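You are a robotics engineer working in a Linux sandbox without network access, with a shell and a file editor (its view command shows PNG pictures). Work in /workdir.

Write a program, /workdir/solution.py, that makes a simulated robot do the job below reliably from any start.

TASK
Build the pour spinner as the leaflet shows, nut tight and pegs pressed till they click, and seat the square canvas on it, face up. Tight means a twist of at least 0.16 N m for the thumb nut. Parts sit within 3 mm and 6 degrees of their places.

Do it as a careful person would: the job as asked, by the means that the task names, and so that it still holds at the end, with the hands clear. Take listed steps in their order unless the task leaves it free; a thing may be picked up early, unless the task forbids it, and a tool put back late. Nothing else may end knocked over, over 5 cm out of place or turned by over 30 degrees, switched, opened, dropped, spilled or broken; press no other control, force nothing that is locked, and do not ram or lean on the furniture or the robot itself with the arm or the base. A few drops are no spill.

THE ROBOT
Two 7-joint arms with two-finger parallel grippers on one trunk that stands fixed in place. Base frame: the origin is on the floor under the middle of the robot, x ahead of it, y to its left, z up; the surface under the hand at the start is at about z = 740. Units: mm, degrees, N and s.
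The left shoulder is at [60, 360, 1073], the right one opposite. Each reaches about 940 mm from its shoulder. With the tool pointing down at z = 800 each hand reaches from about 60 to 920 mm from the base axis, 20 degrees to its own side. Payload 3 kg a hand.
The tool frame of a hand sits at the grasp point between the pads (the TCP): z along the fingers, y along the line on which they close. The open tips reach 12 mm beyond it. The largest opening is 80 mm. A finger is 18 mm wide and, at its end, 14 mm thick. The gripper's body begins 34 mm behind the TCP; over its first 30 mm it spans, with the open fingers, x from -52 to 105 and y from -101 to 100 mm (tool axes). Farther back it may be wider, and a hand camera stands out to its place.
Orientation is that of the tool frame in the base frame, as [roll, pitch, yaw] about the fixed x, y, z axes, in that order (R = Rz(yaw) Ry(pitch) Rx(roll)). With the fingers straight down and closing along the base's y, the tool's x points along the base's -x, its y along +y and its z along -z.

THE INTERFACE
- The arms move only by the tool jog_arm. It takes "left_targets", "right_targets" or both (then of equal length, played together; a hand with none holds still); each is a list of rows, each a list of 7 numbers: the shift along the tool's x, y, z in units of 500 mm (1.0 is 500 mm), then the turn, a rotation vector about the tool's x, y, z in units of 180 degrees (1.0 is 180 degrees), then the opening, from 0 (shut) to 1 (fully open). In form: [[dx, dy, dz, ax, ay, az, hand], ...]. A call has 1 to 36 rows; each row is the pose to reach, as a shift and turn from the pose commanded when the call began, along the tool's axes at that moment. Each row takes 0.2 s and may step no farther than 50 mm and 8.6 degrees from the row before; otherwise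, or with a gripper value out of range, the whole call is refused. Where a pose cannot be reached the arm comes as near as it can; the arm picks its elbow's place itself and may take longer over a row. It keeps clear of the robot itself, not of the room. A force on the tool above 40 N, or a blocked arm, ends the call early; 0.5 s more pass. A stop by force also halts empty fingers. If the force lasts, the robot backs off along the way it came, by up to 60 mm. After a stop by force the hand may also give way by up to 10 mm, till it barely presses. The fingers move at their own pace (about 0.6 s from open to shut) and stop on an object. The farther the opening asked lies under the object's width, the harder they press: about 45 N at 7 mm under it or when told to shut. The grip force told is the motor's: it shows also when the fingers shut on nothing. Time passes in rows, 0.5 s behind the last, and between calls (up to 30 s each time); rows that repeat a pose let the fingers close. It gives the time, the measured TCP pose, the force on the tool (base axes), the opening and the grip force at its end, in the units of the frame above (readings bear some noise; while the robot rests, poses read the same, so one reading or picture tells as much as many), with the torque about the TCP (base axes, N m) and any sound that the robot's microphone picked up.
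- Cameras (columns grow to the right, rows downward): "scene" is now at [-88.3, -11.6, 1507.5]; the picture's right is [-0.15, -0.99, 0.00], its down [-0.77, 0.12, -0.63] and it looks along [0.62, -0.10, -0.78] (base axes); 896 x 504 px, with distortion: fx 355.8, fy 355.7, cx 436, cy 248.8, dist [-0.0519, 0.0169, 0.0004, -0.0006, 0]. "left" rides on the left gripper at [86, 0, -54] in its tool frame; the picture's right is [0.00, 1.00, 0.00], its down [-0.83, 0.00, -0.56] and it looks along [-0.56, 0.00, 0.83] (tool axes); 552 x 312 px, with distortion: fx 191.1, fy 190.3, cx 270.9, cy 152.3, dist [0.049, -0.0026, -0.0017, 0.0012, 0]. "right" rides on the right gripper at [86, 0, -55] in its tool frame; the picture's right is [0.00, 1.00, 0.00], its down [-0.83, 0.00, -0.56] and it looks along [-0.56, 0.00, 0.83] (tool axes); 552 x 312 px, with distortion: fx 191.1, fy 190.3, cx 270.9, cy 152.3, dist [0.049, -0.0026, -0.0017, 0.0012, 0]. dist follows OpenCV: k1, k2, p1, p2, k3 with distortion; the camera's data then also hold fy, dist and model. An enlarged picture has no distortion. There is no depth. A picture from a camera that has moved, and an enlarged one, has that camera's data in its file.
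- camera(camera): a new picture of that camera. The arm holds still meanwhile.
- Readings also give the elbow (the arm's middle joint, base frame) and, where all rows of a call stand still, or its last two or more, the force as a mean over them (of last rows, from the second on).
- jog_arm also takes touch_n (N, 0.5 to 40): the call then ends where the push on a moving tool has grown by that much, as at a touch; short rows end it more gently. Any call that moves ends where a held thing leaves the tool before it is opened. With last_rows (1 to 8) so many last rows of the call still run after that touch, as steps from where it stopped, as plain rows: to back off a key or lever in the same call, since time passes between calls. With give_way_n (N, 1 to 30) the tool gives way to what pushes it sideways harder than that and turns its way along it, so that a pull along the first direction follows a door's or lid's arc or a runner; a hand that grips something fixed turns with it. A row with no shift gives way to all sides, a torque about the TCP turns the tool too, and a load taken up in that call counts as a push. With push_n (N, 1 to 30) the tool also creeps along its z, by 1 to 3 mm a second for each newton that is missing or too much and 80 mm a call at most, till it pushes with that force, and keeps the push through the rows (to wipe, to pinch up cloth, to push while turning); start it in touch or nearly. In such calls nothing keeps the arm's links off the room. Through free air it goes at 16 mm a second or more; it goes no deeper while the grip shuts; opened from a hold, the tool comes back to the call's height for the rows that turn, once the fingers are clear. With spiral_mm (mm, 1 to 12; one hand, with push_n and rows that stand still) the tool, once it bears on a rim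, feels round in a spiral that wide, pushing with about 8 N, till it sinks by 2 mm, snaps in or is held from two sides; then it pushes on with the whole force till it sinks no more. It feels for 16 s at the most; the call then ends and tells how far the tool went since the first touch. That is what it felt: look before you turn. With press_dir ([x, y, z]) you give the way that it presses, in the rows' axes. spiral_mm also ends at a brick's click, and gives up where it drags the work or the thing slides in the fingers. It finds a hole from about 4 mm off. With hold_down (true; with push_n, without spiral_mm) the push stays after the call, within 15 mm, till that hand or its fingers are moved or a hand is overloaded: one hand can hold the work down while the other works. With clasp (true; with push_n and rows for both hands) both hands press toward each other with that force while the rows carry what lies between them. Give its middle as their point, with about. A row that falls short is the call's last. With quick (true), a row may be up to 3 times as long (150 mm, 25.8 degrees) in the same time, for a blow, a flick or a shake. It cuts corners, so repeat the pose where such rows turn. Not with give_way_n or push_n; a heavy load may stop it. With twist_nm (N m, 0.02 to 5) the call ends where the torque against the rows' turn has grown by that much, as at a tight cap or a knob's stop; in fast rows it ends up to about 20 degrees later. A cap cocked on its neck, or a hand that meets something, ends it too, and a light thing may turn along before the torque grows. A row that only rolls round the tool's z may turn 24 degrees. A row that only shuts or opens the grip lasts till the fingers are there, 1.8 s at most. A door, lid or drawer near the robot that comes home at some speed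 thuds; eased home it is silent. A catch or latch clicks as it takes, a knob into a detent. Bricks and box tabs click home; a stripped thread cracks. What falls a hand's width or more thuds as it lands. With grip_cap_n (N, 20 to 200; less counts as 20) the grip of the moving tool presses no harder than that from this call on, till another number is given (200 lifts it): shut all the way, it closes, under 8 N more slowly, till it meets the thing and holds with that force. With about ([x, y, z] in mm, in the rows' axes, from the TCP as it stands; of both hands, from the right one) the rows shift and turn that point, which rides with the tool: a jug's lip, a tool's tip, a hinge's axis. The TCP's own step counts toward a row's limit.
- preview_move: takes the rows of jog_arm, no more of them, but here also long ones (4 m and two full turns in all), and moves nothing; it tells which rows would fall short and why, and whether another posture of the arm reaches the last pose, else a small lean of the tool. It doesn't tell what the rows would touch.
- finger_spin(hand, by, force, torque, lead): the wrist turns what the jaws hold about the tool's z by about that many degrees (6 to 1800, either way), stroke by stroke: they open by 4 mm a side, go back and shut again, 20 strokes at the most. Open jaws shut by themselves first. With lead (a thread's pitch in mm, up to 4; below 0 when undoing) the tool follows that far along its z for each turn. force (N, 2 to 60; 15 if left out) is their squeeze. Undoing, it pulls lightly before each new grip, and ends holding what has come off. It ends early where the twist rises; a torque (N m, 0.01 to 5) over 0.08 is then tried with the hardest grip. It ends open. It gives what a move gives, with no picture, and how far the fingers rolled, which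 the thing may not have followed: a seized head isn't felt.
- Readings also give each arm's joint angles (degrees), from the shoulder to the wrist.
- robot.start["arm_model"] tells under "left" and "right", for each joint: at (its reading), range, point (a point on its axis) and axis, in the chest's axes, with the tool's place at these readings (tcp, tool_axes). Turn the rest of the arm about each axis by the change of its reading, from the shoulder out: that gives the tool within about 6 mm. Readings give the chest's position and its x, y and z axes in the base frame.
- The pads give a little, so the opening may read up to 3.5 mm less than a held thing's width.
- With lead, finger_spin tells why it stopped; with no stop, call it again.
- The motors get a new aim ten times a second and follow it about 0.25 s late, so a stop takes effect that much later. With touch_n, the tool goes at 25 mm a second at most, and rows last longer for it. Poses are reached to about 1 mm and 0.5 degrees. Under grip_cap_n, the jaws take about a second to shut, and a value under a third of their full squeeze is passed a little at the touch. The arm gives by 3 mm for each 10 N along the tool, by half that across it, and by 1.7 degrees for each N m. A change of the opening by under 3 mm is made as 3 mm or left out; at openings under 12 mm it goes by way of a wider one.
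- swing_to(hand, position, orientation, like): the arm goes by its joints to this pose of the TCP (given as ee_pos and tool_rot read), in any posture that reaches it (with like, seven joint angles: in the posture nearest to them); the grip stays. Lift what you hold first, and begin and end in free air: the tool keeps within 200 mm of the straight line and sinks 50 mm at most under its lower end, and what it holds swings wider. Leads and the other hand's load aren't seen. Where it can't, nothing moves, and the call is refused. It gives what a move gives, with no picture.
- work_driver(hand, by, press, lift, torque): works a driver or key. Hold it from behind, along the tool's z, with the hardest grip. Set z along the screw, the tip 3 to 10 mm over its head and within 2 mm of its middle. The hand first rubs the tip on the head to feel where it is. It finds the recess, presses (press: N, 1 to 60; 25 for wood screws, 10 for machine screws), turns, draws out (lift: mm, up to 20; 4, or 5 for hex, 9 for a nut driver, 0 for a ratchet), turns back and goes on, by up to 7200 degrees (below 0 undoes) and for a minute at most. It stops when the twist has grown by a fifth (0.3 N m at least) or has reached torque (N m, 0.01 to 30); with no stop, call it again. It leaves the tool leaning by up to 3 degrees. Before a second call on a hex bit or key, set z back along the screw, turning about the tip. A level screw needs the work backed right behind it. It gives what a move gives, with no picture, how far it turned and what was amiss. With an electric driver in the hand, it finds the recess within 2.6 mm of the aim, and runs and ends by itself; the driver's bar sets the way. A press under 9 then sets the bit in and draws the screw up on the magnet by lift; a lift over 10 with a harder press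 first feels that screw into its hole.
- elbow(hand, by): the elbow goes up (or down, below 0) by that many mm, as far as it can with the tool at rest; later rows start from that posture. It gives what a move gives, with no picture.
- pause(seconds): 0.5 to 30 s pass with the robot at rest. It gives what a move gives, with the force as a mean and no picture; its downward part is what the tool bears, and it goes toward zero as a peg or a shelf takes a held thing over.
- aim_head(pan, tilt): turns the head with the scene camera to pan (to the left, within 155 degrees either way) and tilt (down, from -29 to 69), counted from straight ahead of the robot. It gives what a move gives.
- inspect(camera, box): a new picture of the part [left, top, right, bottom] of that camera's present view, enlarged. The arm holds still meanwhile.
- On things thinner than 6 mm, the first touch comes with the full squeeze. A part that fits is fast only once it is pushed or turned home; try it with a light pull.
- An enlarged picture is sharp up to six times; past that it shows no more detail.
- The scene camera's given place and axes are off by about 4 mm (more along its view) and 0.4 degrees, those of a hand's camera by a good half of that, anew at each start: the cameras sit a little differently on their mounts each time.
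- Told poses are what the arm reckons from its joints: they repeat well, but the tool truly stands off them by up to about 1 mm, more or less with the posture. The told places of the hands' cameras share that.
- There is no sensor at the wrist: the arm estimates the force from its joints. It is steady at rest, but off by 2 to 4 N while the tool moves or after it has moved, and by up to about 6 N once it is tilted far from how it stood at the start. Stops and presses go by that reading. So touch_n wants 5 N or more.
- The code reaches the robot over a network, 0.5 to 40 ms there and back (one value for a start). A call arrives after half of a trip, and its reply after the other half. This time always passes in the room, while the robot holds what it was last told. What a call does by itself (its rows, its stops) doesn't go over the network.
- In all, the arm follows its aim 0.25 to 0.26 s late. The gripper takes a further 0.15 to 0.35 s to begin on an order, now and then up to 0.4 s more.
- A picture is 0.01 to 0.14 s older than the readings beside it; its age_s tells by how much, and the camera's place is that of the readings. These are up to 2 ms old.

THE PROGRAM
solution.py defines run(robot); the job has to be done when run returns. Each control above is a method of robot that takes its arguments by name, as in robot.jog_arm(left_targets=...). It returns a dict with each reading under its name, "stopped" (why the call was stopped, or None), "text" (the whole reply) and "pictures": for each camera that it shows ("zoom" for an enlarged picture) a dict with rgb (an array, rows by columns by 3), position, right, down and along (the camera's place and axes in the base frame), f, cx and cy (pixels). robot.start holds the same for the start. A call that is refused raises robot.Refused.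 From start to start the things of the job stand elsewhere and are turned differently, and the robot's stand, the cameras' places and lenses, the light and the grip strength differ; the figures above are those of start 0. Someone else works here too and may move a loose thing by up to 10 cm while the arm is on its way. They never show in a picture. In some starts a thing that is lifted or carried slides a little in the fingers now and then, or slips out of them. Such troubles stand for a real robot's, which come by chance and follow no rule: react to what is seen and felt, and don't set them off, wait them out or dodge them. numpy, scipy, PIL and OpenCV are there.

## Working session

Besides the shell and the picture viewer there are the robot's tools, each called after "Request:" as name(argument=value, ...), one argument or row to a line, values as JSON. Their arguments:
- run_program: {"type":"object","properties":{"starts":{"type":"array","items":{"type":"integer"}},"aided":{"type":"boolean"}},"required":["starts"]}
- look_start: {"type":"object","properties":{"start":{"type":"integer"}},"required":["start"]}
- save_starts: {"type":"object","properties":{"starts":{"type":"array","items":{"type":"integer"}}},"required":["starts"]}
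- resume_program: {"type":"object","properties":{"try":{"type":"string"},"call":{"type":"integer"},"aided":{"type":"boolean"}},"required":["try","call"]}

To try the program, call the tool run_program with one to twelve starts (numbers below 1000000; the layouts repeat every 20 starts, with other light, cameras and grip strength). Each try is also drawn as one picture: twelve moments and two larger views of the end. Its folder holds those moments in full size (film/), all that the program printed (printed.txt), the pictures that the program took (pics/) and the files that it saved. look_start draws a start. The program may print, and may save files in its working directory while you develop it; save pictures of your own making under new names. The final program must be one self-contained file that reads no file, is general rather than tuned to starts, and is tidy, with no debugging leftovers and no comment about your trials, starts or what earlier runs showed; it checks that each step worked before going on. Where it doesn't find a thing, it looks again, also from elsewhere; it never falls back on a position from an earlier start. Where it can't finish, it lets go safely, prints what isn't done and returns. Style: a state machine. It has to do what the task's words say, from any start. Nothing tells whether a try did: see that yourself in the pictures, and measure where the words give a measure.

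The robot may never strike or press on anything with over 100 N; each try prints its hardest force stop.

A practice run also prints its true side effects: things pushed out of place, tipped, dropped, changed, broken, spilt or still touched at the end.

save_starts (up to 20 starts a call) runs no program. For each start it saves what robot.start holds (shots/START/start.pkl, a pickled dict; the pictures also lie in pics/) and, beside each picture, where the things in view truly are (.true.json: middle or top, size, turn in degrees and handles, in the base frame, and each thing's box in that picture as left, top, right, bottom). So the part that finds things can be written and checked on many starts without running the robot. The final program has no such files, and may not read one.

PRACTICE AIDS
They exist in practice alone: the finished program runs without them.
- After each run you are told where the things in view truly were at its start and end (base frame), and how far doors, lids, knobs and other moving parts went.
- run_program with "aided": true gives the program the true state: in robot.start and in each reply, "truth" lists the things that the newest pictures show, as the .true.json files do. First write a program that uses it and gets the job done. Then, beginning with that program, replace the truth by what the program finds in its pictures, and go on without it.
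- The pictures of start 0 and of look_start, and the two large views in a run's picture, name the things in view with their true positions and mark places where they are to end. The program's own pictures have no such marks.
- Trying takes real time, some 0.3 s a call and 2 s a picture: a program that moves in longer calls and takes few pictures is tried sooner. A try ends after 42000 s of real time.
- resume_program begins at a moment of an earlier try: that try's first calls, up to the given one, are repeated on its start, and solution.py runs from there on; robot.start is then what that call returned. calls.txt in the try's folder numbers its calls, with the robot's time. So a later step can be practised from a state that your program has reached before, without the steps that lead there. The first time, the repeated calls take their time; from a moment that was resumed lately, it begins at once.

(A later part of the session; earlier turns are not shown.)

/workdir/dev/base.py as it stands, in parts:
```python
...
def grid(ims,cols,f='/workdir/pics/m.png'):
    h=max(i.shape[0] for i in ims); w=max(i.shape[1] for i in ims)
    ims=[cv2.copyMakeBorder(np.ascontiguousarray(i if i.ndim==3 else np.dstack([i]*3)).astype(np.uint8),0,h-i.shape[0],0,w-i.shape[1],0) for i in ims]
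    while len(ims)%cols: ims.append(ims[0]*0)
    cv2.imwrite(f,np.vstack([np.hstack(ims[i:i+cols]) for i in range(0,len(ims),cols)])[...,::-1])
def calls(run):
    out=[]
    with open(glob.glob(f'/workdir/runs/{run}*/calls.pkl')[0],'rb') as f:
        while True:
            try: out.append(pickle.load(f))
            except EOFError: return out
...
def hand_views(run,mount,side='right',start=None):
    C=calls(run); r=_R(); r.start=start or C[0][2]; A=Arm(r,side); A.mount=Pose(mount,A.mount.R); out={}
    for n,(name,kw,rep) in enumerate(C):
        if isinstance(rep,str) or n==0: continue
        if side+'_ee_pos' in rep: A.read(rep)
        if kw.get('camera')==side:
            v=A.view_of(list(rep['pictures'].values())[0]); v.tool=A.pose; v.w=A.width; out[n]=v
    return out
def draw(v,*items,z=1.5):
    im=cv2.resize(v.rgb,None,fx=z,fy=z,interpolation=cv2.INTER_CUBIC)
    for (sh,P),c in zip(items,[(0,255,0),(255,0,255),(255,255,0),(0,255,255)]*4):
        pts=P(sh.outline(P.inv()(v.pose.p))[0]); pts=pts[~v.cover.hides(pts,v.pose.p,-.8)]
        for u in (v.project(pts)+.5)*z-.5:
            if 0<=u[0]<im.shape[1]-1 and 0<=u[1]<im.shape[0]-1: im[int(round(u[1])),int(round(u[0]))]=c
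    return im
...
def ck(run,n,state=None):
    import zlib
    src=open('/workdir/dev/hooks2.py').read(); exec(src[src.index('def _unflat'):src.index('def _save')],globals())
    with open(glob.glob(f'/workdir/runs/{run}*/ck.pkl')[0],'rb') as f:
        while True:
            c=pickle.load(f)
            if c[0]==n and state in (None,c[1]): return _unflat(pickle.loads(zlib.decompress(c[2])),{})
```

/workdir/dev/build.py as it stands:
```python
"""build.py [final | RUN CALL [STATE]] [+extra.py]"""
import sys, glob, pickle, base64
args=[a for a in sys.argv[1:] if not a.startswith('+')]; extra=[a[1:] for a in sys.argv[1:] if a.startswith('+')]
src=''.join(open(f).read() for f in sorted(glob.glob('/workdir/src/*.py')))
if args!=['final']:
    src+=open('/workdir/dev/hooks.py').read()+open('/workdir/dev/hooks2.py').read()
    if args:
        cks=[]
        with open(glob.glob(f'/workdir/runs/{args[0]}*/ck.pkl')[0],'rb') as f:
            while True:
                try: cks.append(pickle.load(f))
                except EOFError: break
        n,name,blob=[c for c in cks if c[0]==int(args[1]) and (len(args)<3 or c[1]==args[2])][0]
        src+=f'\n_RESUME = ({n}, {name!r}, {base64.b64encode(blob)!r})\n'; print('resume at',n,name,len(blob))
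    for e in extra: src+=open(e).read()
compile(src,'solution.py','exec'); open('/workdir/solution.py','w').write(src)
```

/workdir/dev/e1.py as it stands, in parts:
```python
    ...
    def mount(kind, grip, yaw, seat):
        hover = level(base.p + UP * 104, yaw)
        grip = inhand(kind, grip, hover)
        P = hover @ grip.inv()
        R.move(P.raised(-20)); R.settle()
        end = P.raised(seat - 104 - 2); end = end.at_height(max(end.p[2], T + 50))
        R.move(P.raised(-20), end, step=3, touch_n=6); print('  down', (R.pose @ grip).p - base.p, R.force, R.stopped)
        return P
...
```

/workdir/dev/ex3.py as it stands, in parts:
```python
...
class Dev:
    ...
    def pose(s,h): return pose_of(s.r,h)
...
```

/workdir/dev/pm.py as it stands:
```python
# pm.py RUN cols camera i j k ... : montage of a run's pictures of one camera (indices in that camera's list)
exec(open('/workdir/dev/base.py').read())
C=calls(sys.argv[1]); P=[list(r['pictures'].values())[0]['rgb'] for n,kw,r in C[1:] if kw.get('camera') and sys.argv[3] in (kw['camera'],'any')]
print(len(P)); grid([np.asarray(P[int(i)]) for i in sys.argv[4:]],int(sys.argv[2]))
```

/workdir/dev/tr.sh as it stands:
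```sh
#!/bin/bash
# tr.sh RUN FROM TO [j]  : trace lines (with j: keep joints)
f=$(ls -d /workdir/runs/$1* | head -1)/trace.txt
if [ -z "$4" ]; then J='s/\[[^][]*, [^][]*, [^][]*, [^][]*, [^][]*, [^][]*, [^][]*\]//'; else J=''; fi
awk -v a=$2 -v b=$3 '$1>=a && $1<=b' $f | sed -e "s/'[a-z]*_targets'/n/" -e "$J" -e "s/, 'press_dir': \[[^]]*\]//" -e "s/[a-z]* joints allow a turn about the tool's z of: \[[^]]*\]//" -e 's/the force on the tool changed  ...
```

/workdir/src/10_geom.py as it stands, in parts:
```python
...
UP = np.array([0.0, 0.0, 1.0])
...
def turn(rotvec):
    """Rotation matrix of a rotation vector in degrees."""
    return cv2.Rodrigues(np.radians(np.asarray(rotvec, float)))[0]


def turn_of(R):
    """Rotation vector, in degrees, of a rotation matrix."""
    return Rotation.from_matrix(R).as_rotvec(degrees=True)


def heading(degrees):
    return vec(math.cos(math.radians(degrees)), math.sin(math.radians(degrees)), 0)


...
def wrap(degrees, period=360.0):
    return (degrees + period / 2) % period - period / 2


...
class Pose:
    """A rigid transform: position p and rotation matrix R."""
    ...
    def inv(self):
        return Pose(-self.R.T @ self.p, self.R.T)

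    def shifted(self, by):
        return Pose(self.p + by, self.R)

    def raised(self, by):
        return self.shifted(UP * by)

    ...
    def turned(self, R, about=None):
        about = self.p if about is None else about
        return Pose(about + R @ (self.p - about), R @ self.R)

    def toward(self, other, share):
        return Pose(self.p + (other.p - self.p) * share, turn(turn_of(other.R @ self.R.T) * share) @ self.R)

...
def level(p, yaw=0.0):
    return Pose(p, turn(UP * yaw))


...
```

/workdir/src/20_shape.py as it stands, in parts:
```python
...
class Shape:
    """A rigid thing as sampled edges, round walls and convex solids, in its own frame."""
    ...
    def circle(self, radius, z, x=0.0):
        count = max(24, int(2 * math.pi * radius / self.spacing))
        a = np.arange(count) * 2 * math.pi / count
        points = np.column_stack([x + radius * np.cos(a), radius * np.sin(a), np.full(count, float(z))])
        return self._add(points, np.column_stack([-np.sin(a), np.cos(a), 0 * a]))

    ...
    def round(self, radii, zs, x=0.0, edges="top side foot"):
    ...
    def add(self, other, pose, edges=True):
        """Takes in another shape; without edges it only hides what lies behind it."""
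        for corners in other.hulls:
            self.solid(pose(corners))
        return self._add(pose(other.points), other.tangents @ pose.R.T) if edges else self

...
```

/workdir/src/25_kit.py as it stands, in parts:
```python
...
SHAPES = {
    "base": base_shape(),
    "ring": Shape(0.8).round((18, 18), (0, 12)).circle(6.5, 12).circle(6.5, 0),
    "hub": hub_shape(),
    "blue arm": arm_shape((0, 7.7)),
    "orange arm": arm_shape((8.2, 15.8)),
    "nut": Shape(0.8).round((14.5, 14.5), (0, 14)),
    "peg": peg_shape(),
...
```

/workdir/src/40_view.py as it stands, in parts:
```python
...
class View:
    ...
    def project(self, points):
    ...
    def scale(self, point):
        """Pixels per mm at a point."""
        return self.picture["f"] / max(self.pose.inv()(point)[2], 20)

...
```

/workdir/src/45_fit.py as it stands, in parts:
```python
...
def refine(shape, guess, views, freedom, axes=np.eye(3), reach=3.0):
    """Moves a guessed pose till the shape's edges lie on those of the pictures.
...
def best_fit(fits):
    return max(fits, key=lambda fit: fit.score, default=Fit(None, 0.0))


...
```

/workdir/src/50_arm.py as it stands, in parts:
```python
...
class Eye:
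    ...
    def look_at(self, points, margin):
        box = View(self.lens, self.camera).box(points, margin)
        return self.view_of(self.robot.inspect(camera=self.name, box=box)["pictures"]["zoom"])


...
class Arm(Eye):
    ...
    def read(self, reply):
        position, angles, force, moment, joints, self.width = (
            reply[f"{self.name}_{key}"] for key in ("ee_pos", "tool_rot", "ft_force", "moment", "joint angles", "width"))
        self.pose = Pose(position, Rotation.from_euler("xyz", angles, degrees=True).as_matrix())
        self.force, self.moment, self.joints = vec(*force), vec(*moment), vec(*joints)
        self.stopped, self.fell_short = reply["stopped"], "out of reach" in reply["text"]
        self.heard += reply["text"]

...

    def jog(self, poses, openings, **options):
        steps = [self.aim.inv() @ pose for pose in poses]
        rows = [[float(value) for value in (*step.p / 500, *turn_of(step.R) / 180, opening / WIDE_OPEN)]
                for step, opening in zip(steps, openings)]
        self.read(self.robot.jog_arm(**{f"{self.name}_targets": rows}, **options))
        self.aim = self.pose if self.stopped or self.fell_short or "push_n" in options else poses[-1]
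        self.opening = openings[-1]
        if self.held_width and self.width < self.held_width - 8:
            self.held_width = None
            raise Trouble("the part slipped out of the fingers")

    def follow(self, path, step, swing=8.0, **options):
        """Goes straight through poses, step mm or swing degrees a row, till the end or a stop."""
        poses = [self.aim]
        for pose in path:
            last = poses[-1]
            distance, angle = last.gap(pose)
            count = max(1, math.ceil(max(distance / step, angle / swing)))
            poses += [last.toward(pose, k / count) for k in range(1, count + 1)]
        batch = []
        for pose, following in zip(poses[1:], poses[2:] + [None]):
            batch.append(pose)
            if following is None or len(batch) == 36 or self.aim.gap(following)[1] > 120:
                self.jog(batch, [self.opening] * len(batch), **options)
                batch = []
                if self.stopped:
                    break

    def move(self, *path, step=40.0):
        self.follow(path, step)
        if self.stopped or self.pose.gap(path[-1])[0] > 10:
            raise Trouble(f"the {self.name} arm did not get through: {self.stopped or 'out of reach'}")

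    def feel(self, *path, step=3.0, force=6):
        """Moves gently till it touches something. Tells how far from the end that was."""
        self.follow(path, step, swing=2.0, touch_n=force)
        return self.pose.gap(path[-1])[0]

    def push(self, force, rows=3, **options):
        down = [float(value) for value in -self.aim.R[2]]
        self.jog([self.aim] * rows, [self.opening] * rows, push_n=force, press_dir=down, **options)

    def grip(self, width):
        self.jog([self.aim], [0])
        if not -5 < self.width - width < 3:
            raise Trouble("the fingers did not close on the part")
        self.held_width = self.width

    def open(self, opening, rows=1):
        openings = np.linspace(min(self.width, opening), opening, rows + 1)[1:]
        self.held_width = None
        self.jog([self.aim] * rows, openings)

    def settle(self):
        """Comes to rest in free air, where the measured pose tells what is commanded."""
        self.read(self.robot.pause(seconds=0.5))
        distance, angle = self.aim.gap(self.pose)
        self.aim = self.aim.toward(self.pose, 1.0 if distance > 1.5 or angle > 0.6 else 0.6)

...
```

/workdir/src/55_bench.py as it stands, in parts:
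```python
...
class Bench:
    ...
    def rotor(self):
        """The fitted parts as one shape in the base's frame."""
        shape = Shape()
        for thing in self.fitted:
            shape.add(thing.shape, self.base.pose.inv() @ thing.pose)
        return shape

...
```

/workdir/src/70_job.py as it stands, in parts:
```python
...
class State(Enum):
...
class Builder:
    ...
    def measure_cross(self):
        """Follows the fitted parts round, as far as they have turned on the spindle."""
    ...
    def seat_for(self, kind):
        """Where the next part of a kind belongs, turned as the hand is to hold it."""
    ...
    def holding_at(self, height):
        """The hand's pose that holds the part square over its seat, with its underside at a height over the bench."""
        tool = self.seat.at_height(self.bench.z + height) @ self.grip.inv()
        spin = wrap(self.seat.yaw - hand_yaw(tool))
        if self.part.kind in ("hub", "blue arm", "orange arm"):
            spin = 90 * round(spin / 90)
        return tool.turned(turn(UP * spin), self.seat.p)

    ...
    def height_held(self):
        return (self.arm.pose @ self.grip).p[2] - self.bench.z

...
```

View /workdir/pics/m.png

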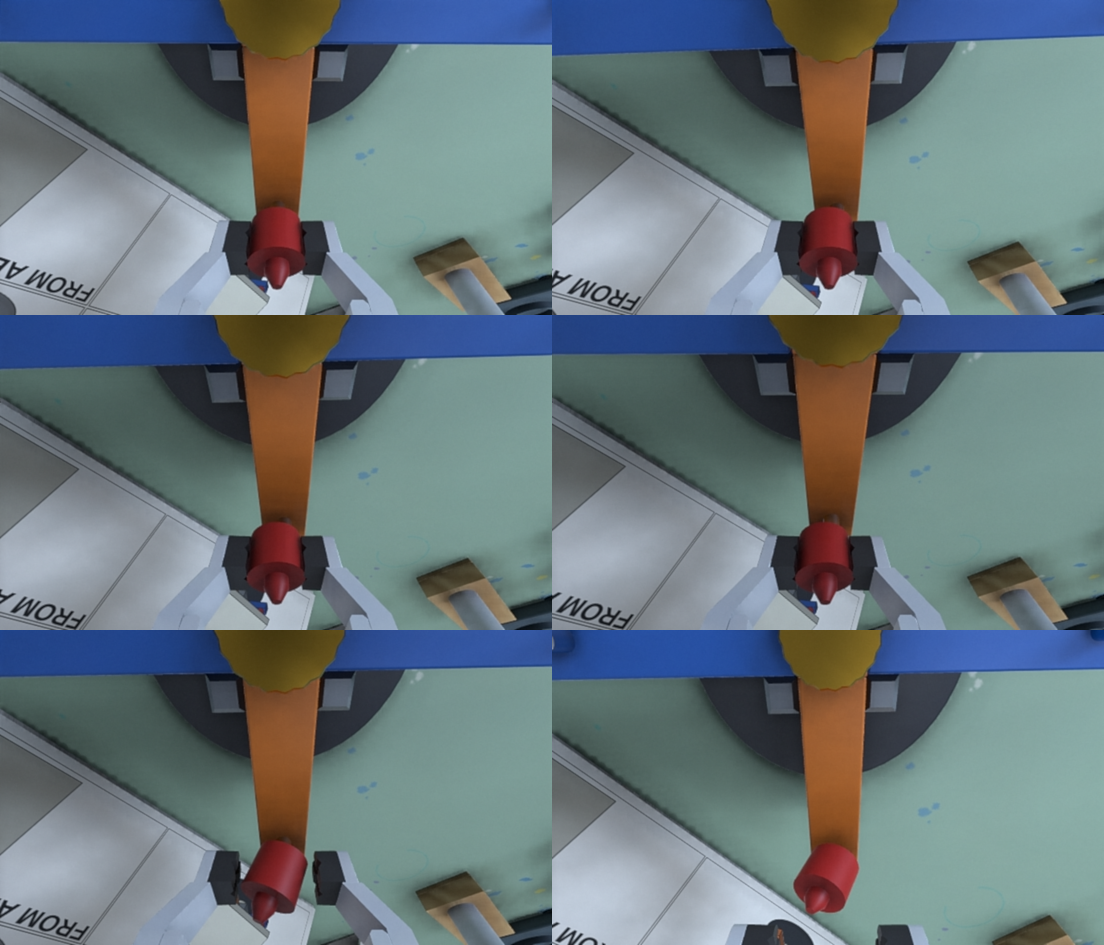

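```bash
cd /workdir && cat > dev/a3.py <<'EOF'
exec(open('/workdir/dev/base.py').read())
b=ck('012_start4',188); V=hand_views('013_start4',b.fitter.mount.p,start=calls('012_start4')[0][2])
rot=b.bench.rotor(); ax=b.bench.base.pose
o=b.bench.fitted[3]; P=o.pose; bl=b.bench.fitted[2]; Q=bl.pose
for n,v in V.items():
    g=refine(SHAPES['peg'],v.tool@b.grip,[v],(5,.5,.15,.3,5,.3),v.tool.R)
    v.cover.add(SHAPES['peg'],g.pose,edges=False); v.cover.add(SHAPES['nut'],b.bench.fitted[4].pose,edges=False)
    f=best_fit(refine(o.shape,P.turned(turn(UP*a),ax.p),[v],(.3,.3,.3,.5,.5,10)) for a in (-1,0,1,2)); P=f.pose
    s=max((P((x,0,26)) for x in (-88.5,88.5)),key=lambda p:p[0])
    print(n,round(f.score,2),round(P.yaw,2),'stud in tool',v.tool.inv()(s).round(2),'peg',v.tool.inv()(g.pose.p).round(2),round(g.score,2))
ims=[]
for n in list(V)[:4]:
    v=V[n]; u=v.project(v.tool((0,0,14))).astype(int); ims.append(cv2.resize(v.rgb[u[1]-45:u[1]+25,u[0]-50:u[0]+50],None,fx=5,fy=5,interpolation=cv2.INTER_CUBIC))
C=calls('013'); S=[np.asarray(r['pictures']['zoom']['rgb']) for n,kw,r in C[1:] if kw.get('camera')=='scene']
ims+=[cv2.resize(S[i],(500,281)) for i in (0,9)]
grid(ims,2)
EOF
python3 dev/a3.py
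```

```text
4 1.0 -134.49 stud in tool [ 0.21  0.57 15.64] peg [ 0.25  0.28 14.27] 0.92
9 0.69 -131.74 stud in tool [ 0.41  4.92 12.79] peg [ 0.19  0.27 14.27] 0.97
14 0.66 -131.56 stud in tool [ 0.33  5.22 10.71] peg [ 0.19  0.27 14.27] 0.95
19 0.65 -131.38 stud in tool [0.47 5.55 8.75] peg [ 0.19  0.27 14.27] 0.95
24 0.62 -131.65 stud in tool [0.87 5.45 8.29] peg [ 0.26  0.29 14.27] 0.94
29 0.61 -131.97 stud in tool [1.14 5.43 7.92] peg [ 0.3   0.28 14.27] 0.89
34 0.62 -132.08 stud in tool [1.7  5.46 7.64] peg [ 0.32  0.28 14.26] 0.91
39 0.61 -132.4 stud in tool [2.16 5.37 7.37] peg [ 0.36  0.33 14.26] 0.86
44 0.57 -133.1 stud in tool [2.97 4.84 7.18] peg [ 0.41  0.28 14.26] 0.87
48 0.57 -132.93 stud in tool [3.33 4.91 6.81] peg [ 0.45  0.32 14.26] 0.84
58 0.97 -132.92 stud in tool [ 0.38  3.2  11.07] peg [-2.91  0.33 14.27] 0.34
61 0.71 -133.18 stud in tool [ 0.39  2.93 51.84] peg [-2.05  0.23 14.27] 0.25
```

View /workdir/pics/m.png

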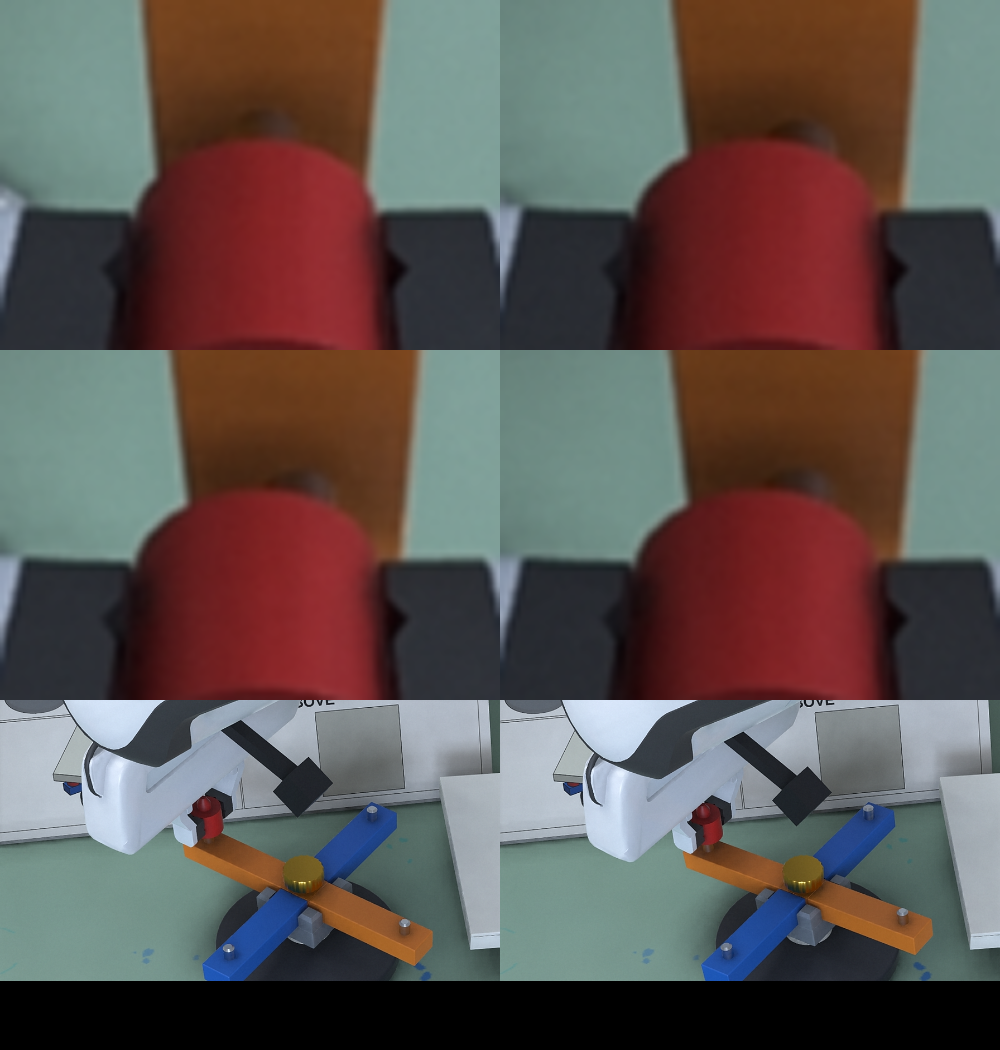

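```bash
cd /workdir && cat > dev/x1.py <<'EOF'

def _before(b, state):
    a = b.arm; o = b.bench.fitted[3]; ax = b.bench.base.pose
    pts = np.array([b.seat.p + (0, 0, -15), b.seat.p + (0, 0, 35), ax.p + UP * 70])
    def stud():
        v = a.look_at(pts, 10)
        v.cover.add(SHAPES['peg'], a.pose @ b.grip, edges=False); v.cover.add(SHAPES['nut'], b.bench.fitted[4].pose, edges=False)
        f = best_fit(refine(o.shape, o.pose.turned(turn(UP * k), ax.p), [v], (.3, .3, .3, .5, .5, 10)) for k in (-2, -1, 0, 1, 2))
        o.pose = level(ax.p + UP * 52, f.pose.yaw)
        return max((f.pose((x, 0, 16)) for x in (-88.5, 88.5)), key=lambda p: p[0])
    def off():
        s = stud()
        return ((s - (a.pose @ b.grip).p) * (1, 1, 0)) @ a.pose.R
    a.heard = ''
    for dx in (0, 1.2, -1.2, 2.4, -2.4):
        a.follow([b.holding_at(84)], 3); a.settle()
        b.seat = level(stud() + dx * heading(45), 45)
        out = []
        for h in (80, 79, 78.3, 77.6, 77, 76, 75):
            a.jog([b.holding_at(h)] * 2, [0] * 2)
            d = off(); out.append(f'{b.height_held():.1f}:{d[0]:.1f},{d[1]:.1f}')
        a.feel(b.holding_at(58), step=2, force=5)
        d = off(); print(dx, *out, 'stop', round(b.height_held(), 1), d[:2].round(1), 'click' in a.heard)
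        if b.height_held() < 69: break
    else:
        return State.DONE
    for k in range(14):
        a.jog([a.aim.raised(-1.5)] * 3, [0] * 3); print(round(b.height_held(), 1), a.force[2], 'click' in a.heard, end=' | ')
        if a.force[2] > 30 or 'click' in a.heard: break
    b.head.look_at(pts, 10); a.look_at(pts, 10)
    a.follow([b.holding_at(67)], 3)
    a.open(35); a.follow([a.aim.raised(40)], 10); b.head.look_at(pts, 10); a.look_at(pts, 10)
    return State.DONE
EOF
python3 dev/build.py 012_start4 188 +dev/x1.py
```

```text
resume at 188 press_on 672979
```

Request:
resume_program(
  try="012_start4",
  call=188,
  aided=true,
)

```text
start 4: the program ran to its end; ended at 457 s after 40 calls; force stops 0; side effects: none; picture: runs/014_start4/film.png
truly, at the start (base frame, mm): thrust ring middle [442.0, 115.0, 746.0], turned 33.0 degrees; slotted hub middle [359.0, -206.0, 754.0], turned -105.0 degrees; blue spinner arm middle [632.0, 27.0, 753.0], turned -5.0 degrees; orange spinner arm middle [622.0, 101.0, 753.0], turned -2.0 degrees; square canvas middle [686.0, -299.0, 783.0], turned -95.0 degrees; thumb nut middle [716.0, 155.0, 747.0], turned 29.0 degrees; canvas peg middle [539.0, -130.0, 752.0], turned -29.0 degrees; canvas peg middle [413.0, -64.0, 752.0], turned -69.0 degrees; canvas peg middle [555.0, -220.0, 752.0], turned 72.0 degrees; canvas peg middle [521.0, -49.0, 752.0], turned -16.0 degrees; long whisk middle [685.0, 233.0, 841.0], turned -90.0 degrees; battery cap middle [560.0, 235.0, 752.0], turned -90.0 degrees; canvas rest middle [686.0, -299.0, 757.0], turned -95.0 degrees; green mixing beaker middle [560.0, 320.0, 779.0], turned -90.0 degrees; whisk holder middle [685.0, 280.0, 814.0], turned -90.0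 degrees; red-tipped battery middle [685.0, 285.0, 771.0], turned -90.0 degrees
truly, at the end (base frame, mm): thrust ring middle [659.0, -90.0, 770.0], turned 64.0 degrees; slotted hub middle [659.0, -91.0, 790.0], turned 135.0 degrees; blue spinner arm middle [660.0, -91.0, 805.0], turned 135.0 degrees; orange spinner arm middle [660.0, -91.0, 805.0], turned 45.0 degrees; square canvas middle [686.0, -299.0, 783.0], turned -95.0 degrees; thumb nut middle [660.0, -90.0, 817.0], turned 146.0 degrees; canvas peg middle [721.0, -28.0, 823.0], turned -26.0 degrees; canvas peg middle [413.0, -64.0, 752.0], turned -69.0 degrees; canvas peg middle [509.0, -239.0, 752.0], turned -38.0 degrees; canvas peg middle [521.0, -49.0, 752.0], turned -16.0 degrees; spinner base middle [660.0, -90.0, 780.0], turned -90.0 degrees; spinner leaflet middle [913.0, -64.0, 873.0], turned -92.0 degrees; long whisk middle [685.0, 233.0, 841.0], turned -90.0 degrees; canvas rest middle [686.0, -299.0, 757.0], turned -95.0 degrees; whisk holder middle [685.0, 280.0, 814.0], turned -90.0 degrees; battery cap middle [560.0, 235.0, 752.0], turned -90.0 degrees
0 80.2:-0.3,-0.2 78.9:-0.3,-0.1 77.8:-0.2,-0.1 78.0:-0.2,-0.1 77.1:-0.4,-0.3 76.1:-0.3,-0.3 75.2:-0.3,0.0 stop 68.5 [0.5 0.7] False
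68.1 0.6 False | 67.4 2.5 False | 67.2 3.9 False | 66.8 6.0 False | 66.5 8.0 False | 65.5 11.0 False | 65.3 12.6 False | 64.5 14.3 False | 61.8 12.6 False | 61.7 14.5 False | 61.5 17.7 False | 61.3 19.5 False | 61.3 21.3 False | 61.1 24.5 False | steps done 5 cpu 2
```

```bash
cd /workdir; grep -c heard runs/014_start4/trace.txt; dev/tr.sh 014 205 228; python3 - <<'EOF'
exec(open('/workdir/dev/base.py').read())
C=calls('014'); print(C[-3][2].keys()); 
for t in C[-1][2]['truth']['things'] if isinstance(C[-1][2]['truth'],dict) and 'things' in C[-1][2]['truth'] else C[-1][2]['truth']: print(str(t)[:300])
EOF
```

```text
1
205 None inspect r {camera: right,box: [5,0,529,296]} 
206 437.2 jog r {n: 9,touch_n: 5} [722.8,-27.1,823.5] [-179.9,0.7,-135.1] [0.6,-0.4,-1.0] 23.1 35.5 | stopped in row 7 (right hand): TOUCH
207 None inspect r {camera: right,box: [6,0,530,296]} 
208 438.4 jog r {n: 3} [722.9,-27.1,823.1] [-179.9,0.7,-135.2] [0.3,-0.6,0.6] 23.1 35.4 
209 439.5 jog r {n: 3} [722.8,-27.2,822.4] [-179.9,0.8,-135.2] [0.0,-1.8,2.5] 23.1 34.7 
210 440.7 jog r {n: 3} [723.0,-27.3,822.2] [-179.8,0.8,-135.2] [-0.6,-2.2,3.9] 23.1 34.6 
211 441.8 jog r {n: 3} [723.2,-27.3,821.8] [-179.8,0.9,-135.1] [1.1,-2.6,6.0] 23.1 35.2 
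212 442.9 jog r {n: 3} [723.2,-27.2,821.5] [-179.8,0.9,-135.2] [0.2,-3.4,8.0] 23.1 34.7 
213 444.0 jog r {n: 3} [723.2,-27.6,820.5] [-179.8,0.9,-135.2] [-2.3,-4.3,11.0] 23.1 35.2 
214 445.1 jog r {n: 3} [723.3,-27.7,820.3] [-179.8,0.9,-135.2] [-3.2,-4.1,12.6] 23.1 35.1 
215 446.2 jog r {n: 3} [723.2,-27.6,819.5] [-179.7,0.9,-135.2] [-3.0,-4.9,14.3] 23.1 35.1 
216 447.4 jog r {n: 3} [723.7,-27.6,816.8] [-179.8,0.8,-135.2] [-1.8,-5.4,12.6] 23.1 35.2 | heard: snap
217 448.5 jog r {n: 3} [723.8,-27.6,816.7] [-179.8,0.9,-135.2] [-2.3,-5.9,14.5] 23.1 34.7 
218 449.6 jog r {n: 3} [723.9,-27.6,816.5] [-179.8,0.8,-135.2] [-3.5,-6.6,17.7] 23.1 34.7 
219 450.7 jog r {n: 3} [724.2,-27.8,816.3] [-179.8,0.8,-135.2] [-4.4,-7.2,19.5] 23.1 34.7 
220 451.8 jog r {n: 3} [724.2,-27.6,816.3] [-179.8,0.8,-135.3] [-4.8,-7.6,21.3] 23.1 35.2 
221 452.9 jog r {n: 3} [724.2,-27.4,816.1] [-179.8,0.9,-135.2] [-4.5,-7.8,24.5] 23.1 35.2 
222 None inspect r {camera: scene,box: [311,137,460,221]} 
223 None inspect r {camera: right,box: [9,5,534,302]} 
224 454.9 jog r {n: 7} [721.9,-27.3,821.1] [-179.9,0.7,-135.1] [0.1,-2.3,1.2] 23.1 35.2 
225 455.8 jog r {n: 1} [721.8,-27.3,822.1] [-179.9,0.7,-135.1] [0.5,-2.8,1.5] 35.4 0.1 
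226 457.1 jog r {n: 4} [722.3,-27.4,861.6] [-179.9,0.7,-135.1] [1.5,-0.2,-1.3] 35.4 0.0 
227 None inspect r {camera: scene,box: [311,137,460,221]} 
228 None inspect r {camera: right,box: [60,0,477,235]} 
dict_keys(['stopped', 'text', 't', 'left_ee_pos', 'left_tool_rot', 'left_ft_force', 'left_moment', 'left_width', 'left_finger_force', 'left_joint angles', 'left_elbow', 'right_ee_pos', 'right_tool_rot', 'right_ft_force', 'right_moment', 'right_width', 'right_finger_force', 'right_joint angles', 'right_elbow', "right joints allow a turn about the tool's z of", 'chest position', 'chest axes', 'head pan, tilt', 'truth', 'pictures'])
{'name': 'thrust ring', 'centre': [659.0, -90.0, 770.0], 'size': [36.0, 34.0, 12.0], 'yaw': 64.0, 'tilt': 0, 'foot_top_z': [764.0, 776.0]}
{'name': 'slotted hub', 'centre': [659.0, -91.0, 790.0], 'size': [50.0, 50.0, 29.0], 'yaw': 135.0, 'tilt': 0, 'foot_top_z': [776.0, 805.0]}
{'name': 'blue spinner arm', 'centre': [660.0, -91.0, 805.0], 'size': [208.0, 24.0, 26.0], 'yaw': 135.0, 'tilt': 0, 'foot_top_z': [792.0, 818.0]}
{'name': 'orange spinner arm', 'centre': [660.0, -91.0, 805.0], 'size': [208.0, 24.0, 26.0], 'yaw': 45.0, 'tilt': 0, 'foot_top_z': [792.0, 818.0]}
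{'name': 'square canvas', 'centre': [686.0, -299.0, 783.0], 'size': [180.0, 180.0, 16.0], 'yaw': -95.0, 'tilt': 0, 'foot_top_z': [775.0, 791.0]}
{'name': 'thumb nut', 'centre': [660.0, -90.0, 817.0], 'size': [30.0, 30.0, 14.0], 'yaw': 146.0, 'tilt': 0, 'foot_top_z': [810.0, 824.0]}
{'name': 'canvas peg', 'centre': [721.0, -28.0, 823.0], 'size': [24.0, 24.0, 29.0], 'yaw': -26.0, 'tilt': 2, 'foot_top_z': [808.0, 838.0]}
{'name': 'canvas peg', 'centre': [413.0, -64.0, 752.0], 'size': [24.0, 24.0, 29.0], 'yaw': -69.0, 'tilt': 90, 'foot_top_z': [740.0, 764.0]}
{'name': 'canvas peg', 'centre': [509.0, -239.0, 752.0], 'size': [24.0, 24.0, 29.0], 'yaw': -38.0, 'tilt': 90, 'foot_top_z': [738.0, 766.0]}
{'name': 'canvas peg', 'centre': [521.0, -49.0, 752.0], 'size': [24.0, 24.0, 29.0], 'yaw': -16.0, 'tilt': 90, 'foot_top_z': [740.0, 764.0]}
{'name': 'spinner base', 'centre': [660.0, -90.0, 780.0], 'size': [140.0, 140.0, 81.0], 'yaw': -90.0, 'tilt': 0, 'foot_top_z': [740.0, 821.0]}
{'name': 'spinner leaflet', 'centre': [913.0, -64.0, 873.0], 'size': [420.0, 193.0, 265.0], 'yaw': -92.0, 'tilt': 0, 'foot_top_z': [740.0, 1005.0]}
{'name': 'long whisk', 'centre': [685.0, 233.0, 841.0], 'size': [23.0, 23.0, 142.0], 'yaw': -90.0, 'tilt': 0, 'foot_top_z': [770.0, 912.0]}
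{'name': 'canvas rest', 'centre': [686.0, -299.0, 757.0], 'size': [86.0, 190.0, 35.0], 'yaw': -95.0, 'tilt': 0, 'foot_top_z': [740.0, 775.0]}
{'name': 'whisk holder', 'centre': [685.0, 280.0, 814.0], 'size': [140.0, 60.0, 148.0], 'yaw': -90.0, 'tilt': 0, 'foot_top_z': [740.0, 888.0]}
{'name': 'battery cap', 'centre': [560.0, 235.0, 752.0], 'size': [42.0, 26.0, 24.0], 'yaw': -90.0, 'tilt': 0, 'foot_top_z': [740.0, 764.0]}
```

```bash
cd /workdir
cat > dev/a4.py <<'EOF'
exec(open('/workdir/dev/base.py').read())
ims=[]
for run,c0,n in (('012_start0',166,170),('012_start0',182,185)):
    b=ck(run,c0); v=hand_views(run,b.fitter.mount.p)[n]; sh=SHAPES['nut']; T=v.tool
    f=refine(sh,T@b.grip,[v],(5,.5,.15,.3,5,.3),T.R)
    fs=[refine(sh,T@Pose((a,0,d),turn((0,p,0)))@b.grip,[v],(9,.5,9,.3,15,.3),T.R) for a,d,p in product((-7,0,7),(0,5),(-15,0,15))]
    g=best_fit(fs); print(v.grain,v.scale(T.p),f.score,[round(x.score,2) for x in fs])
    ims+=[draw(v,(sh,x.pose),z=2.5)[180:660,420:960] for x in (f,g)]
grid(ims,2)
EOF
python3 dev/a4.py
```

```text
1.941558837890625 5.716193365233148 0.6592592592592592 [0.47, 0.71, 0.38, 0.46, 0.6, 0.71, 0.42, 0.67, 0.59, 0.56, 0.32, 0.29, 0.73, 0.7, 0.38, 0.47, 0.34, 0.3]
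1.9819849729537964 5.716193365233148 0.6466165413533834 [0.48, 0.72, 0.56, 0.5, 0.61, 0.72, 0.48, 0.67, 0.66, 0.45, 0.38, 0.35, 0.69, 0.64, 0.41, 0.22, 0.38, 0.33]
```

View /workdir/pics/m.png

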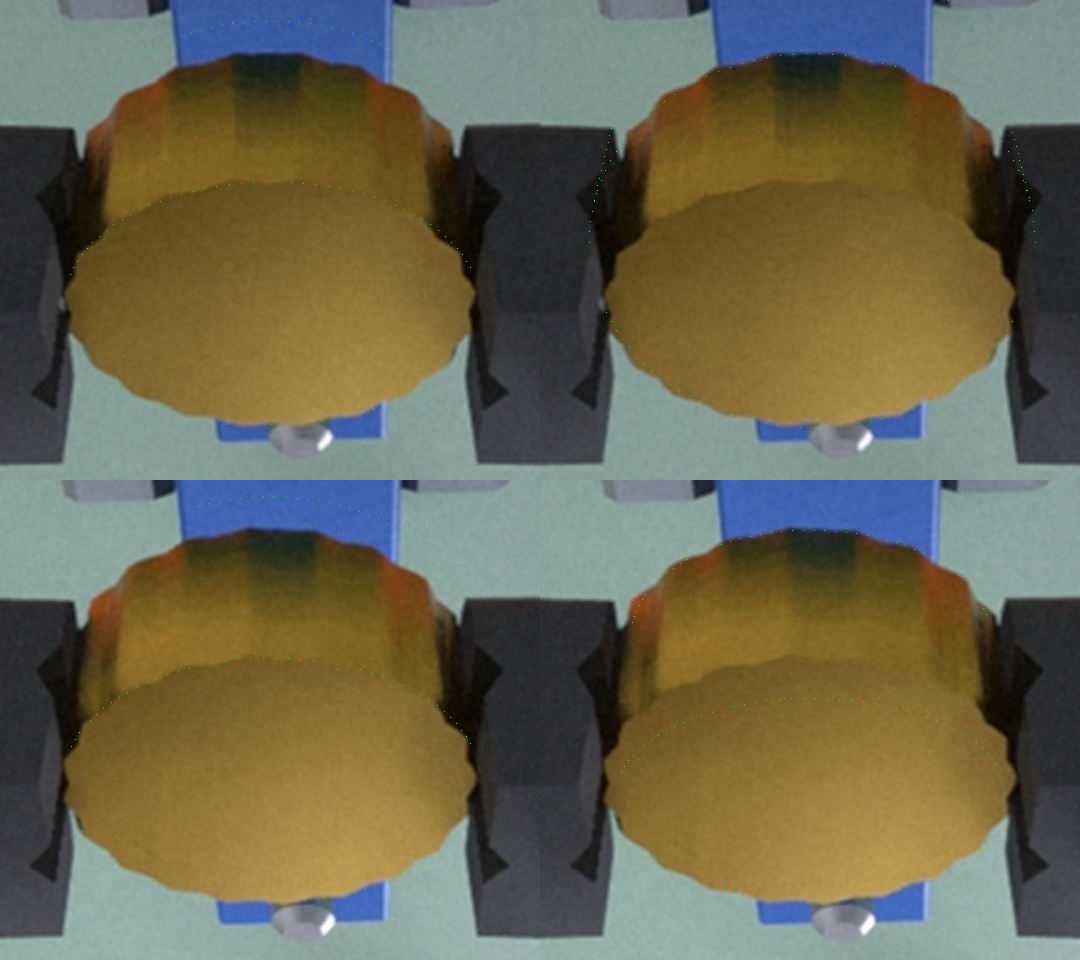

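```bash
cd /workdir; cat > dev/a4.py <<'EOF'
exec(open('/workdir/dev/base.py').read())
items=[]
for run,c0,n in (('012_start0',166,170),('012_start0',182,185),('012_start4',145,148),('012_start4',160,163)):
    b=ck(run,c0); v=hand_views(run,b.fitter.mount.p)[n]; items.append((v,b.grip))
for r in (14.4,14.6,14.8):
  for h in (2.5,3,3.5,4):
    sh=Shape(0.8).round((r,r),(h,14))
    fs=[refine(sh,v.tool@g,[v],(5,.5,.15,.3,5,.3),v.tool.R) for v,g in items]
    print(r,h,[(round(f.score,2),*(v.tool.inv()@f.pose).p[:1].round(2),round(turn_of(v.tool.R.T@f.pose.R@g.R.T)[1],1)) for f,(v,g) in zip(fs,items)].__repr__().replace('np.float64',''))
C=calls('014'); S=[np.asarray(r['pictures']['zoom']['rgb']) for n,kw,r in C[1:] if kw.get('camera')=='scene']
grid([cv2.resize(S[-1][130:230,240:380],None,fx=5,fy=5,interpolation=cv2.INTER_CUBIC)],1)
EOF
python3 dev/a4.py; ls pics | head -40
```

```text
14.4 2.5 [(0.81, (-0.19), (0.9)), (0.87, (-0.15), (0.7)), (0.78, (-0.01), (0.7)), (0.72, (0.27), (1.0))]
14.4 3 [(0.99, (-0.17), (0.9)), (0.98, (-0.1), (0.7)), (0.99, (0.02), (0.8)), (0.98, (0.25), (1.0))]
14.4 3.5 [(0.96, (0.0), (0.7)), (0.99, (0.07), (0.5)), (0.97, (0.19), (0.7)), (0.98, (0.45), (0.9))]
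14.4 4 [(0.73, (-0.07), (0.8)), (0.73, (-0.02), (0.6)), (0.71, (0.11), (0.7)), (0.77, (0.41), (0.9))]
14.6 2.5 [(0.67, (-0.04), (1.4)), (0.7, (-0.04), (1.3)), (0.67, (0.09), (1.2)), (0.65, (0.39), (1.4))]
14.6 3 [(0.96, (-0.15), (1.5)), (0.93, (-0.07), (1.3)), (0.9, (0.06), (1.3)), (0.86, (0.28), (1.6))]
14.6 3.5 [(0.96, (0.05), (1.3)), (0.95, (0.11), (1.1)), (0.92, (0.24), (1.2)), (0.9, (0.48), (1.4))]
14.6 4 [(0.77, (0.09), (1.2)), (0.79, (0.12), (1.1)), (0.72, (0.23), (1.2)), (0.77, (0.54), (1.4))]
14.8 2.5 [(0.6, (0.07), (1.8)), (0.62, (0.07), (1.8)), (0.61, (0.19), (1.6)), (0.57, (0.49), (2.0))]
14.8 3 [(0.83, (-0.1), (2.1)), (0.84, (-0.02), (1.9)), (0.8, (0.07), (1.7)), (0.8, (0.32), (2.1))]
14.8 3.5 [(0.88, (0.08), (1.9)), (0.86, (0.15), (1.7)), (0.85, (0.29), (1.7)), (0.83, (0.52), (1.9))]
14.8 4 [(0.79, (0.16), (1.8)), (0.77, (0.21), (1.6)), (0.73, (0.31), (1.7)), (0.75, (0.59), (1.9))]
m.png
m2.png
```

```bash
cd /workdir && python3 - <<'EOF'
import re
def sub(f,a,b,n=1):
    s=open(f).read(); assert s.count(a)>=1,(f,a); open(f,'w').write(s.replace(a,b) if n==0 else s.replace(a,b,n))
def between(f,a,b,new):
    s=open(f).read(); i=s.index(a); j=s.index(b,i); open(f,'w').write(s[:i]+new+s[j:])
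open('dev/ed.py','w').write('''def sub(f,a,b):
    f='/workdir/src/'+f if '/' not in f else f
    s=open(f).read(); assert s.count(a)==1,(f,a,s.count(a)); open(f,'w').write(s.replace(a,b))
def between(f,a,b,new):
    f='/workdir/src/'+f if '/' not in f else f
    s=open(f).read(); i=s.index(a); j=s.index(b,i+1) if b else len(s); open(f,'w').write(s[:i]+new+s[j:])
''')
exec(open('dev/ed.py').read())
sub('25_kit.py','Shape(0.8).round((14.5, 14.5), (0, 14))','Shape(0.8).round((14.3, 14.3), (3.1, 14)).round((8, 8), (0, 3.1), edges="foot").circle(4.3, 0)')
between('50_arm.py','    def push(self','    def grip(self','''    def home_in(self, pose):
        """Comes down onto a pose in short steps, each of which makes up for the miss of the last."""
        self.move(pose.raised(6), pose.raised(3), step=10)
        for rise in (2, 1, 0):
            reached = self.pose.raised(-1)
            self.jog([reached.toward(pose.raised(rise), 0.7) @ reached.inv() @ self.aim.raised(-1)] * 2)

    def rub(self, radius):
        """Bears lightly on a rim and circles outward, so that the held part catches in its hole."""
        start = self.aim.raised(-1.5)
        self.jog([start.shifted(radius * share * heading(1200 * share)) for share in np.linspace(0, 1, 36)])
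        self.jog([Pose(self.pose.p, start.R)])

''')
sub('50_arm.py','''    def jog(self, poses, openings, **options):
''','''    def jog(self, poses, openings=None, **options):
        openings = [self.opening] * len(poses) if openings is None else openings
''')
sub('50_arm.py',' or self.fell_short or "push_n" in options else',' or self.fell_short else')
sub('50_arm.py','self.jog(batch, [self.opening] * len(batch), **options)','self.jog(batch, **options)')
EOF
cat > dev/x1.py <<'EOF'

def _before(b, state):
    a = b.arm
    b.grip = Pose(b.grip.p, np.round(b.grip.R))
    for dx, dy, dyaw in ((0, 0, 0), (1, 0, 0), (-1, 0, 0), (0, 1, 0), (1, -1, 0), (0.6, 0, 1), (-1.6, 0.5, -1), (0, 0, 0)):
        a.follow([a.aim.raised(100 - b.height_held())], 6); a.settle()
        a.move(b.holding_at(103)); a.settle(); b.measure_cross(); b.seat = b.seat_for('orange arm'); seat = b.seat
        b.seat = level(seat((dx, dy, 0)), seat.yaw + dyaw)
        def at():
            P = seat.inv() @ a.pose @ b.grip
            return f'{b.height_held():.1f}({P.p[0]:.1f},{P.p[1]:.1f},{wrap(P.yaw, 180):.1f})'
        a.home_in(b.holding_at(82)); out = [at()]
        for k in range(4):
            a.feel(a.aim.raised(51 - b.height_held())); out.append(at())
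            if b.height_held() < 54: break
            a.rub(2.5); out.append('r' + at())
        print(dx, dy, dyaw, 'yaw', round(seat.yaw, 1), *out)
    return State.DONE
EOF
python3 dev/build.py 012_start0 110 +dev/x1.py
```

```text
resume at 110 slide_on 672110
```

Request:
resume_program(
  try="012_start0",
  call=110,
  aided=true,
)

```text
start 0: the program ran to its end; ended at 333 s after 104 calls; force stops 0; side effects: ps high is still touched; picture: runs/015_start0/film.png
truly, at the start (base frame, mm): thrust ring middle [392.0, 100.0, 746.0], turned 77.0 degrees; slotted hub middle [373.0, -226.0, 754.0], turned 141.0 degrees; blue spinner arm middle [567.0, 65.0, 753.0], turned -1.0 degrees; orange spinner arm middle [630.0, 115.0, 753.0], turned 3.0 degrees; square canvas middle [630.0, -332.0, 783.0], turned -93.0 degrees; thumb nut middle [488.0, -221.0, 747.0], turned -94.0 degrees; canvas peg middle [662.0, 168.0, 752.0], turned 112.0 degrees; canvas peg middle [356.0, -45.0, 752.0], turned 66.0 degrees; canvas peg middle [722.0, -133.0, 752.0], turned -120.0 degrees; canvas peg middle [461.0, -343.0, 752.0], turned 35.0 degrees; long whisk middle [635.0, 233.0, 841.0], turned -90.0 degrees; canvas rest middle [630.0, -332.0, 757.0], turned -93.0 degrees; red-tipped battery middle [635.0, 285.0, 771.0], turned -90.0 degrees; whisk holder middle [635.0, 280.0, 814.0], turned -90.0 degrees; battery cap middle [510.0, 235.0, 752.0], turned -90.0 degrees; red-tipped battery middle [635.0, 330.0, 771.0], turned -90.0 degrees
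truly, at the end (base frame, mm): slotted hub middle [610.0, -89.0, 790.0], turned 135.0 degrees; blue spinner arm middle [610.0, -89.0, 805.0], turned 135.0 degrees; orange spinner arm middle [610.0, -89.0, 806.0], turned -134.0 degrees; square canvas middle [630.0, -332.0, 783.0], turned -93.0 degrees; thumb nut middle [488.0, -221.0, 747.0], turned -94.0 degrees; canvas peg middle [662.0, 168.0, 752.0], turned 112.0 degrees; canvas peg middle [356.0, -45.0, 752.0], turned 66.0 degrees; canvas peg middle [370.0, 80.0, 752.0], turned -170.0 degrees; canvas peg middle [461.0, -343.0, 752.0], turned 35.0 degrees; spinner base middle [610.0, -90.0, 780.0], turned -90.0 degrees; spinner leaflet middle [863.0, -39.0, 873.0], turned -92.0 degrees; canvas rest middle [630.0, -332.0, 757.0], turned -93.0 degrees; long whisk middle [635.0, 233.0, 841.0], turned -90.0 degrees; battery cap middle [510.0, 235.0, 752.0], turned -90.0 degrees; whisk holder middle [635.0, 280.0, 814.0], turned -90.0 degrees; red-tipped battery middle [635.0, 285.0, 771.0], turned -90.0 degrees
0 0 0 yaw 45.1 81.9(0.1,0.1,0.3) 59.6(0.2,0.5,0.3) r57.7(0.2,0.8,0.4) 52.0(0.3,0.5,0.3)
1 0 0 yaw 45.2 81.8(0.4,0.1,-0.3) 51.8(0.4,0.4,-0.3)
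-1 0 0 yaw 44.8 81.5(-1.4,-0.4,0.2) 58.9(-0.6,-0.7,0.2) r58.2(-0.3,0.6,0.2) 51.9(-0.3,0.5,0.1)
0 1 0 yaw 45.0 82.1(-0.0,2.0,-0.1) 60.6(0.4,1.2,0.0) r58.2(-0.0,0.9,0.2) 51.8(0.4,0.8,0.2)
1 -1 0 yaw 45.3 82.0(0.7,-0.5,0.2) 67.8(1.0,-0.4,0.2) r65.7(2.2,1.6,-0.1) 61.4(2.3,1.3,-0.2) r58.2(0.6,0.9,-0.0) 51.8(0.6,0.9,-0.0)
0.6 0 1 yaw 44.9 82.0(0.4,0.3,0.9) 59.6(0.3,-0.3,0.9) r57.3(0.4,1.1,0.9) 51.6(0.5,1.1,1.0)
-1.6 0.5 -1 yaw 45.1 82.7(-1.5,0.7,-1.2) 59.5(-1.1,0.6,-1.2) r57.0(-1.3,1.0,-1.0) 51.4(-1.1,0.3,-1.0)
0 0 0 yaw 45.2 81.9(-0.5,0.3,-0.3) 66.7(-0.1,-0.3,-0.3) r65.2(0.4,2.5,0.2) 51.7(0.1,1.0,0.4)
steps done 3 cpu 2
```

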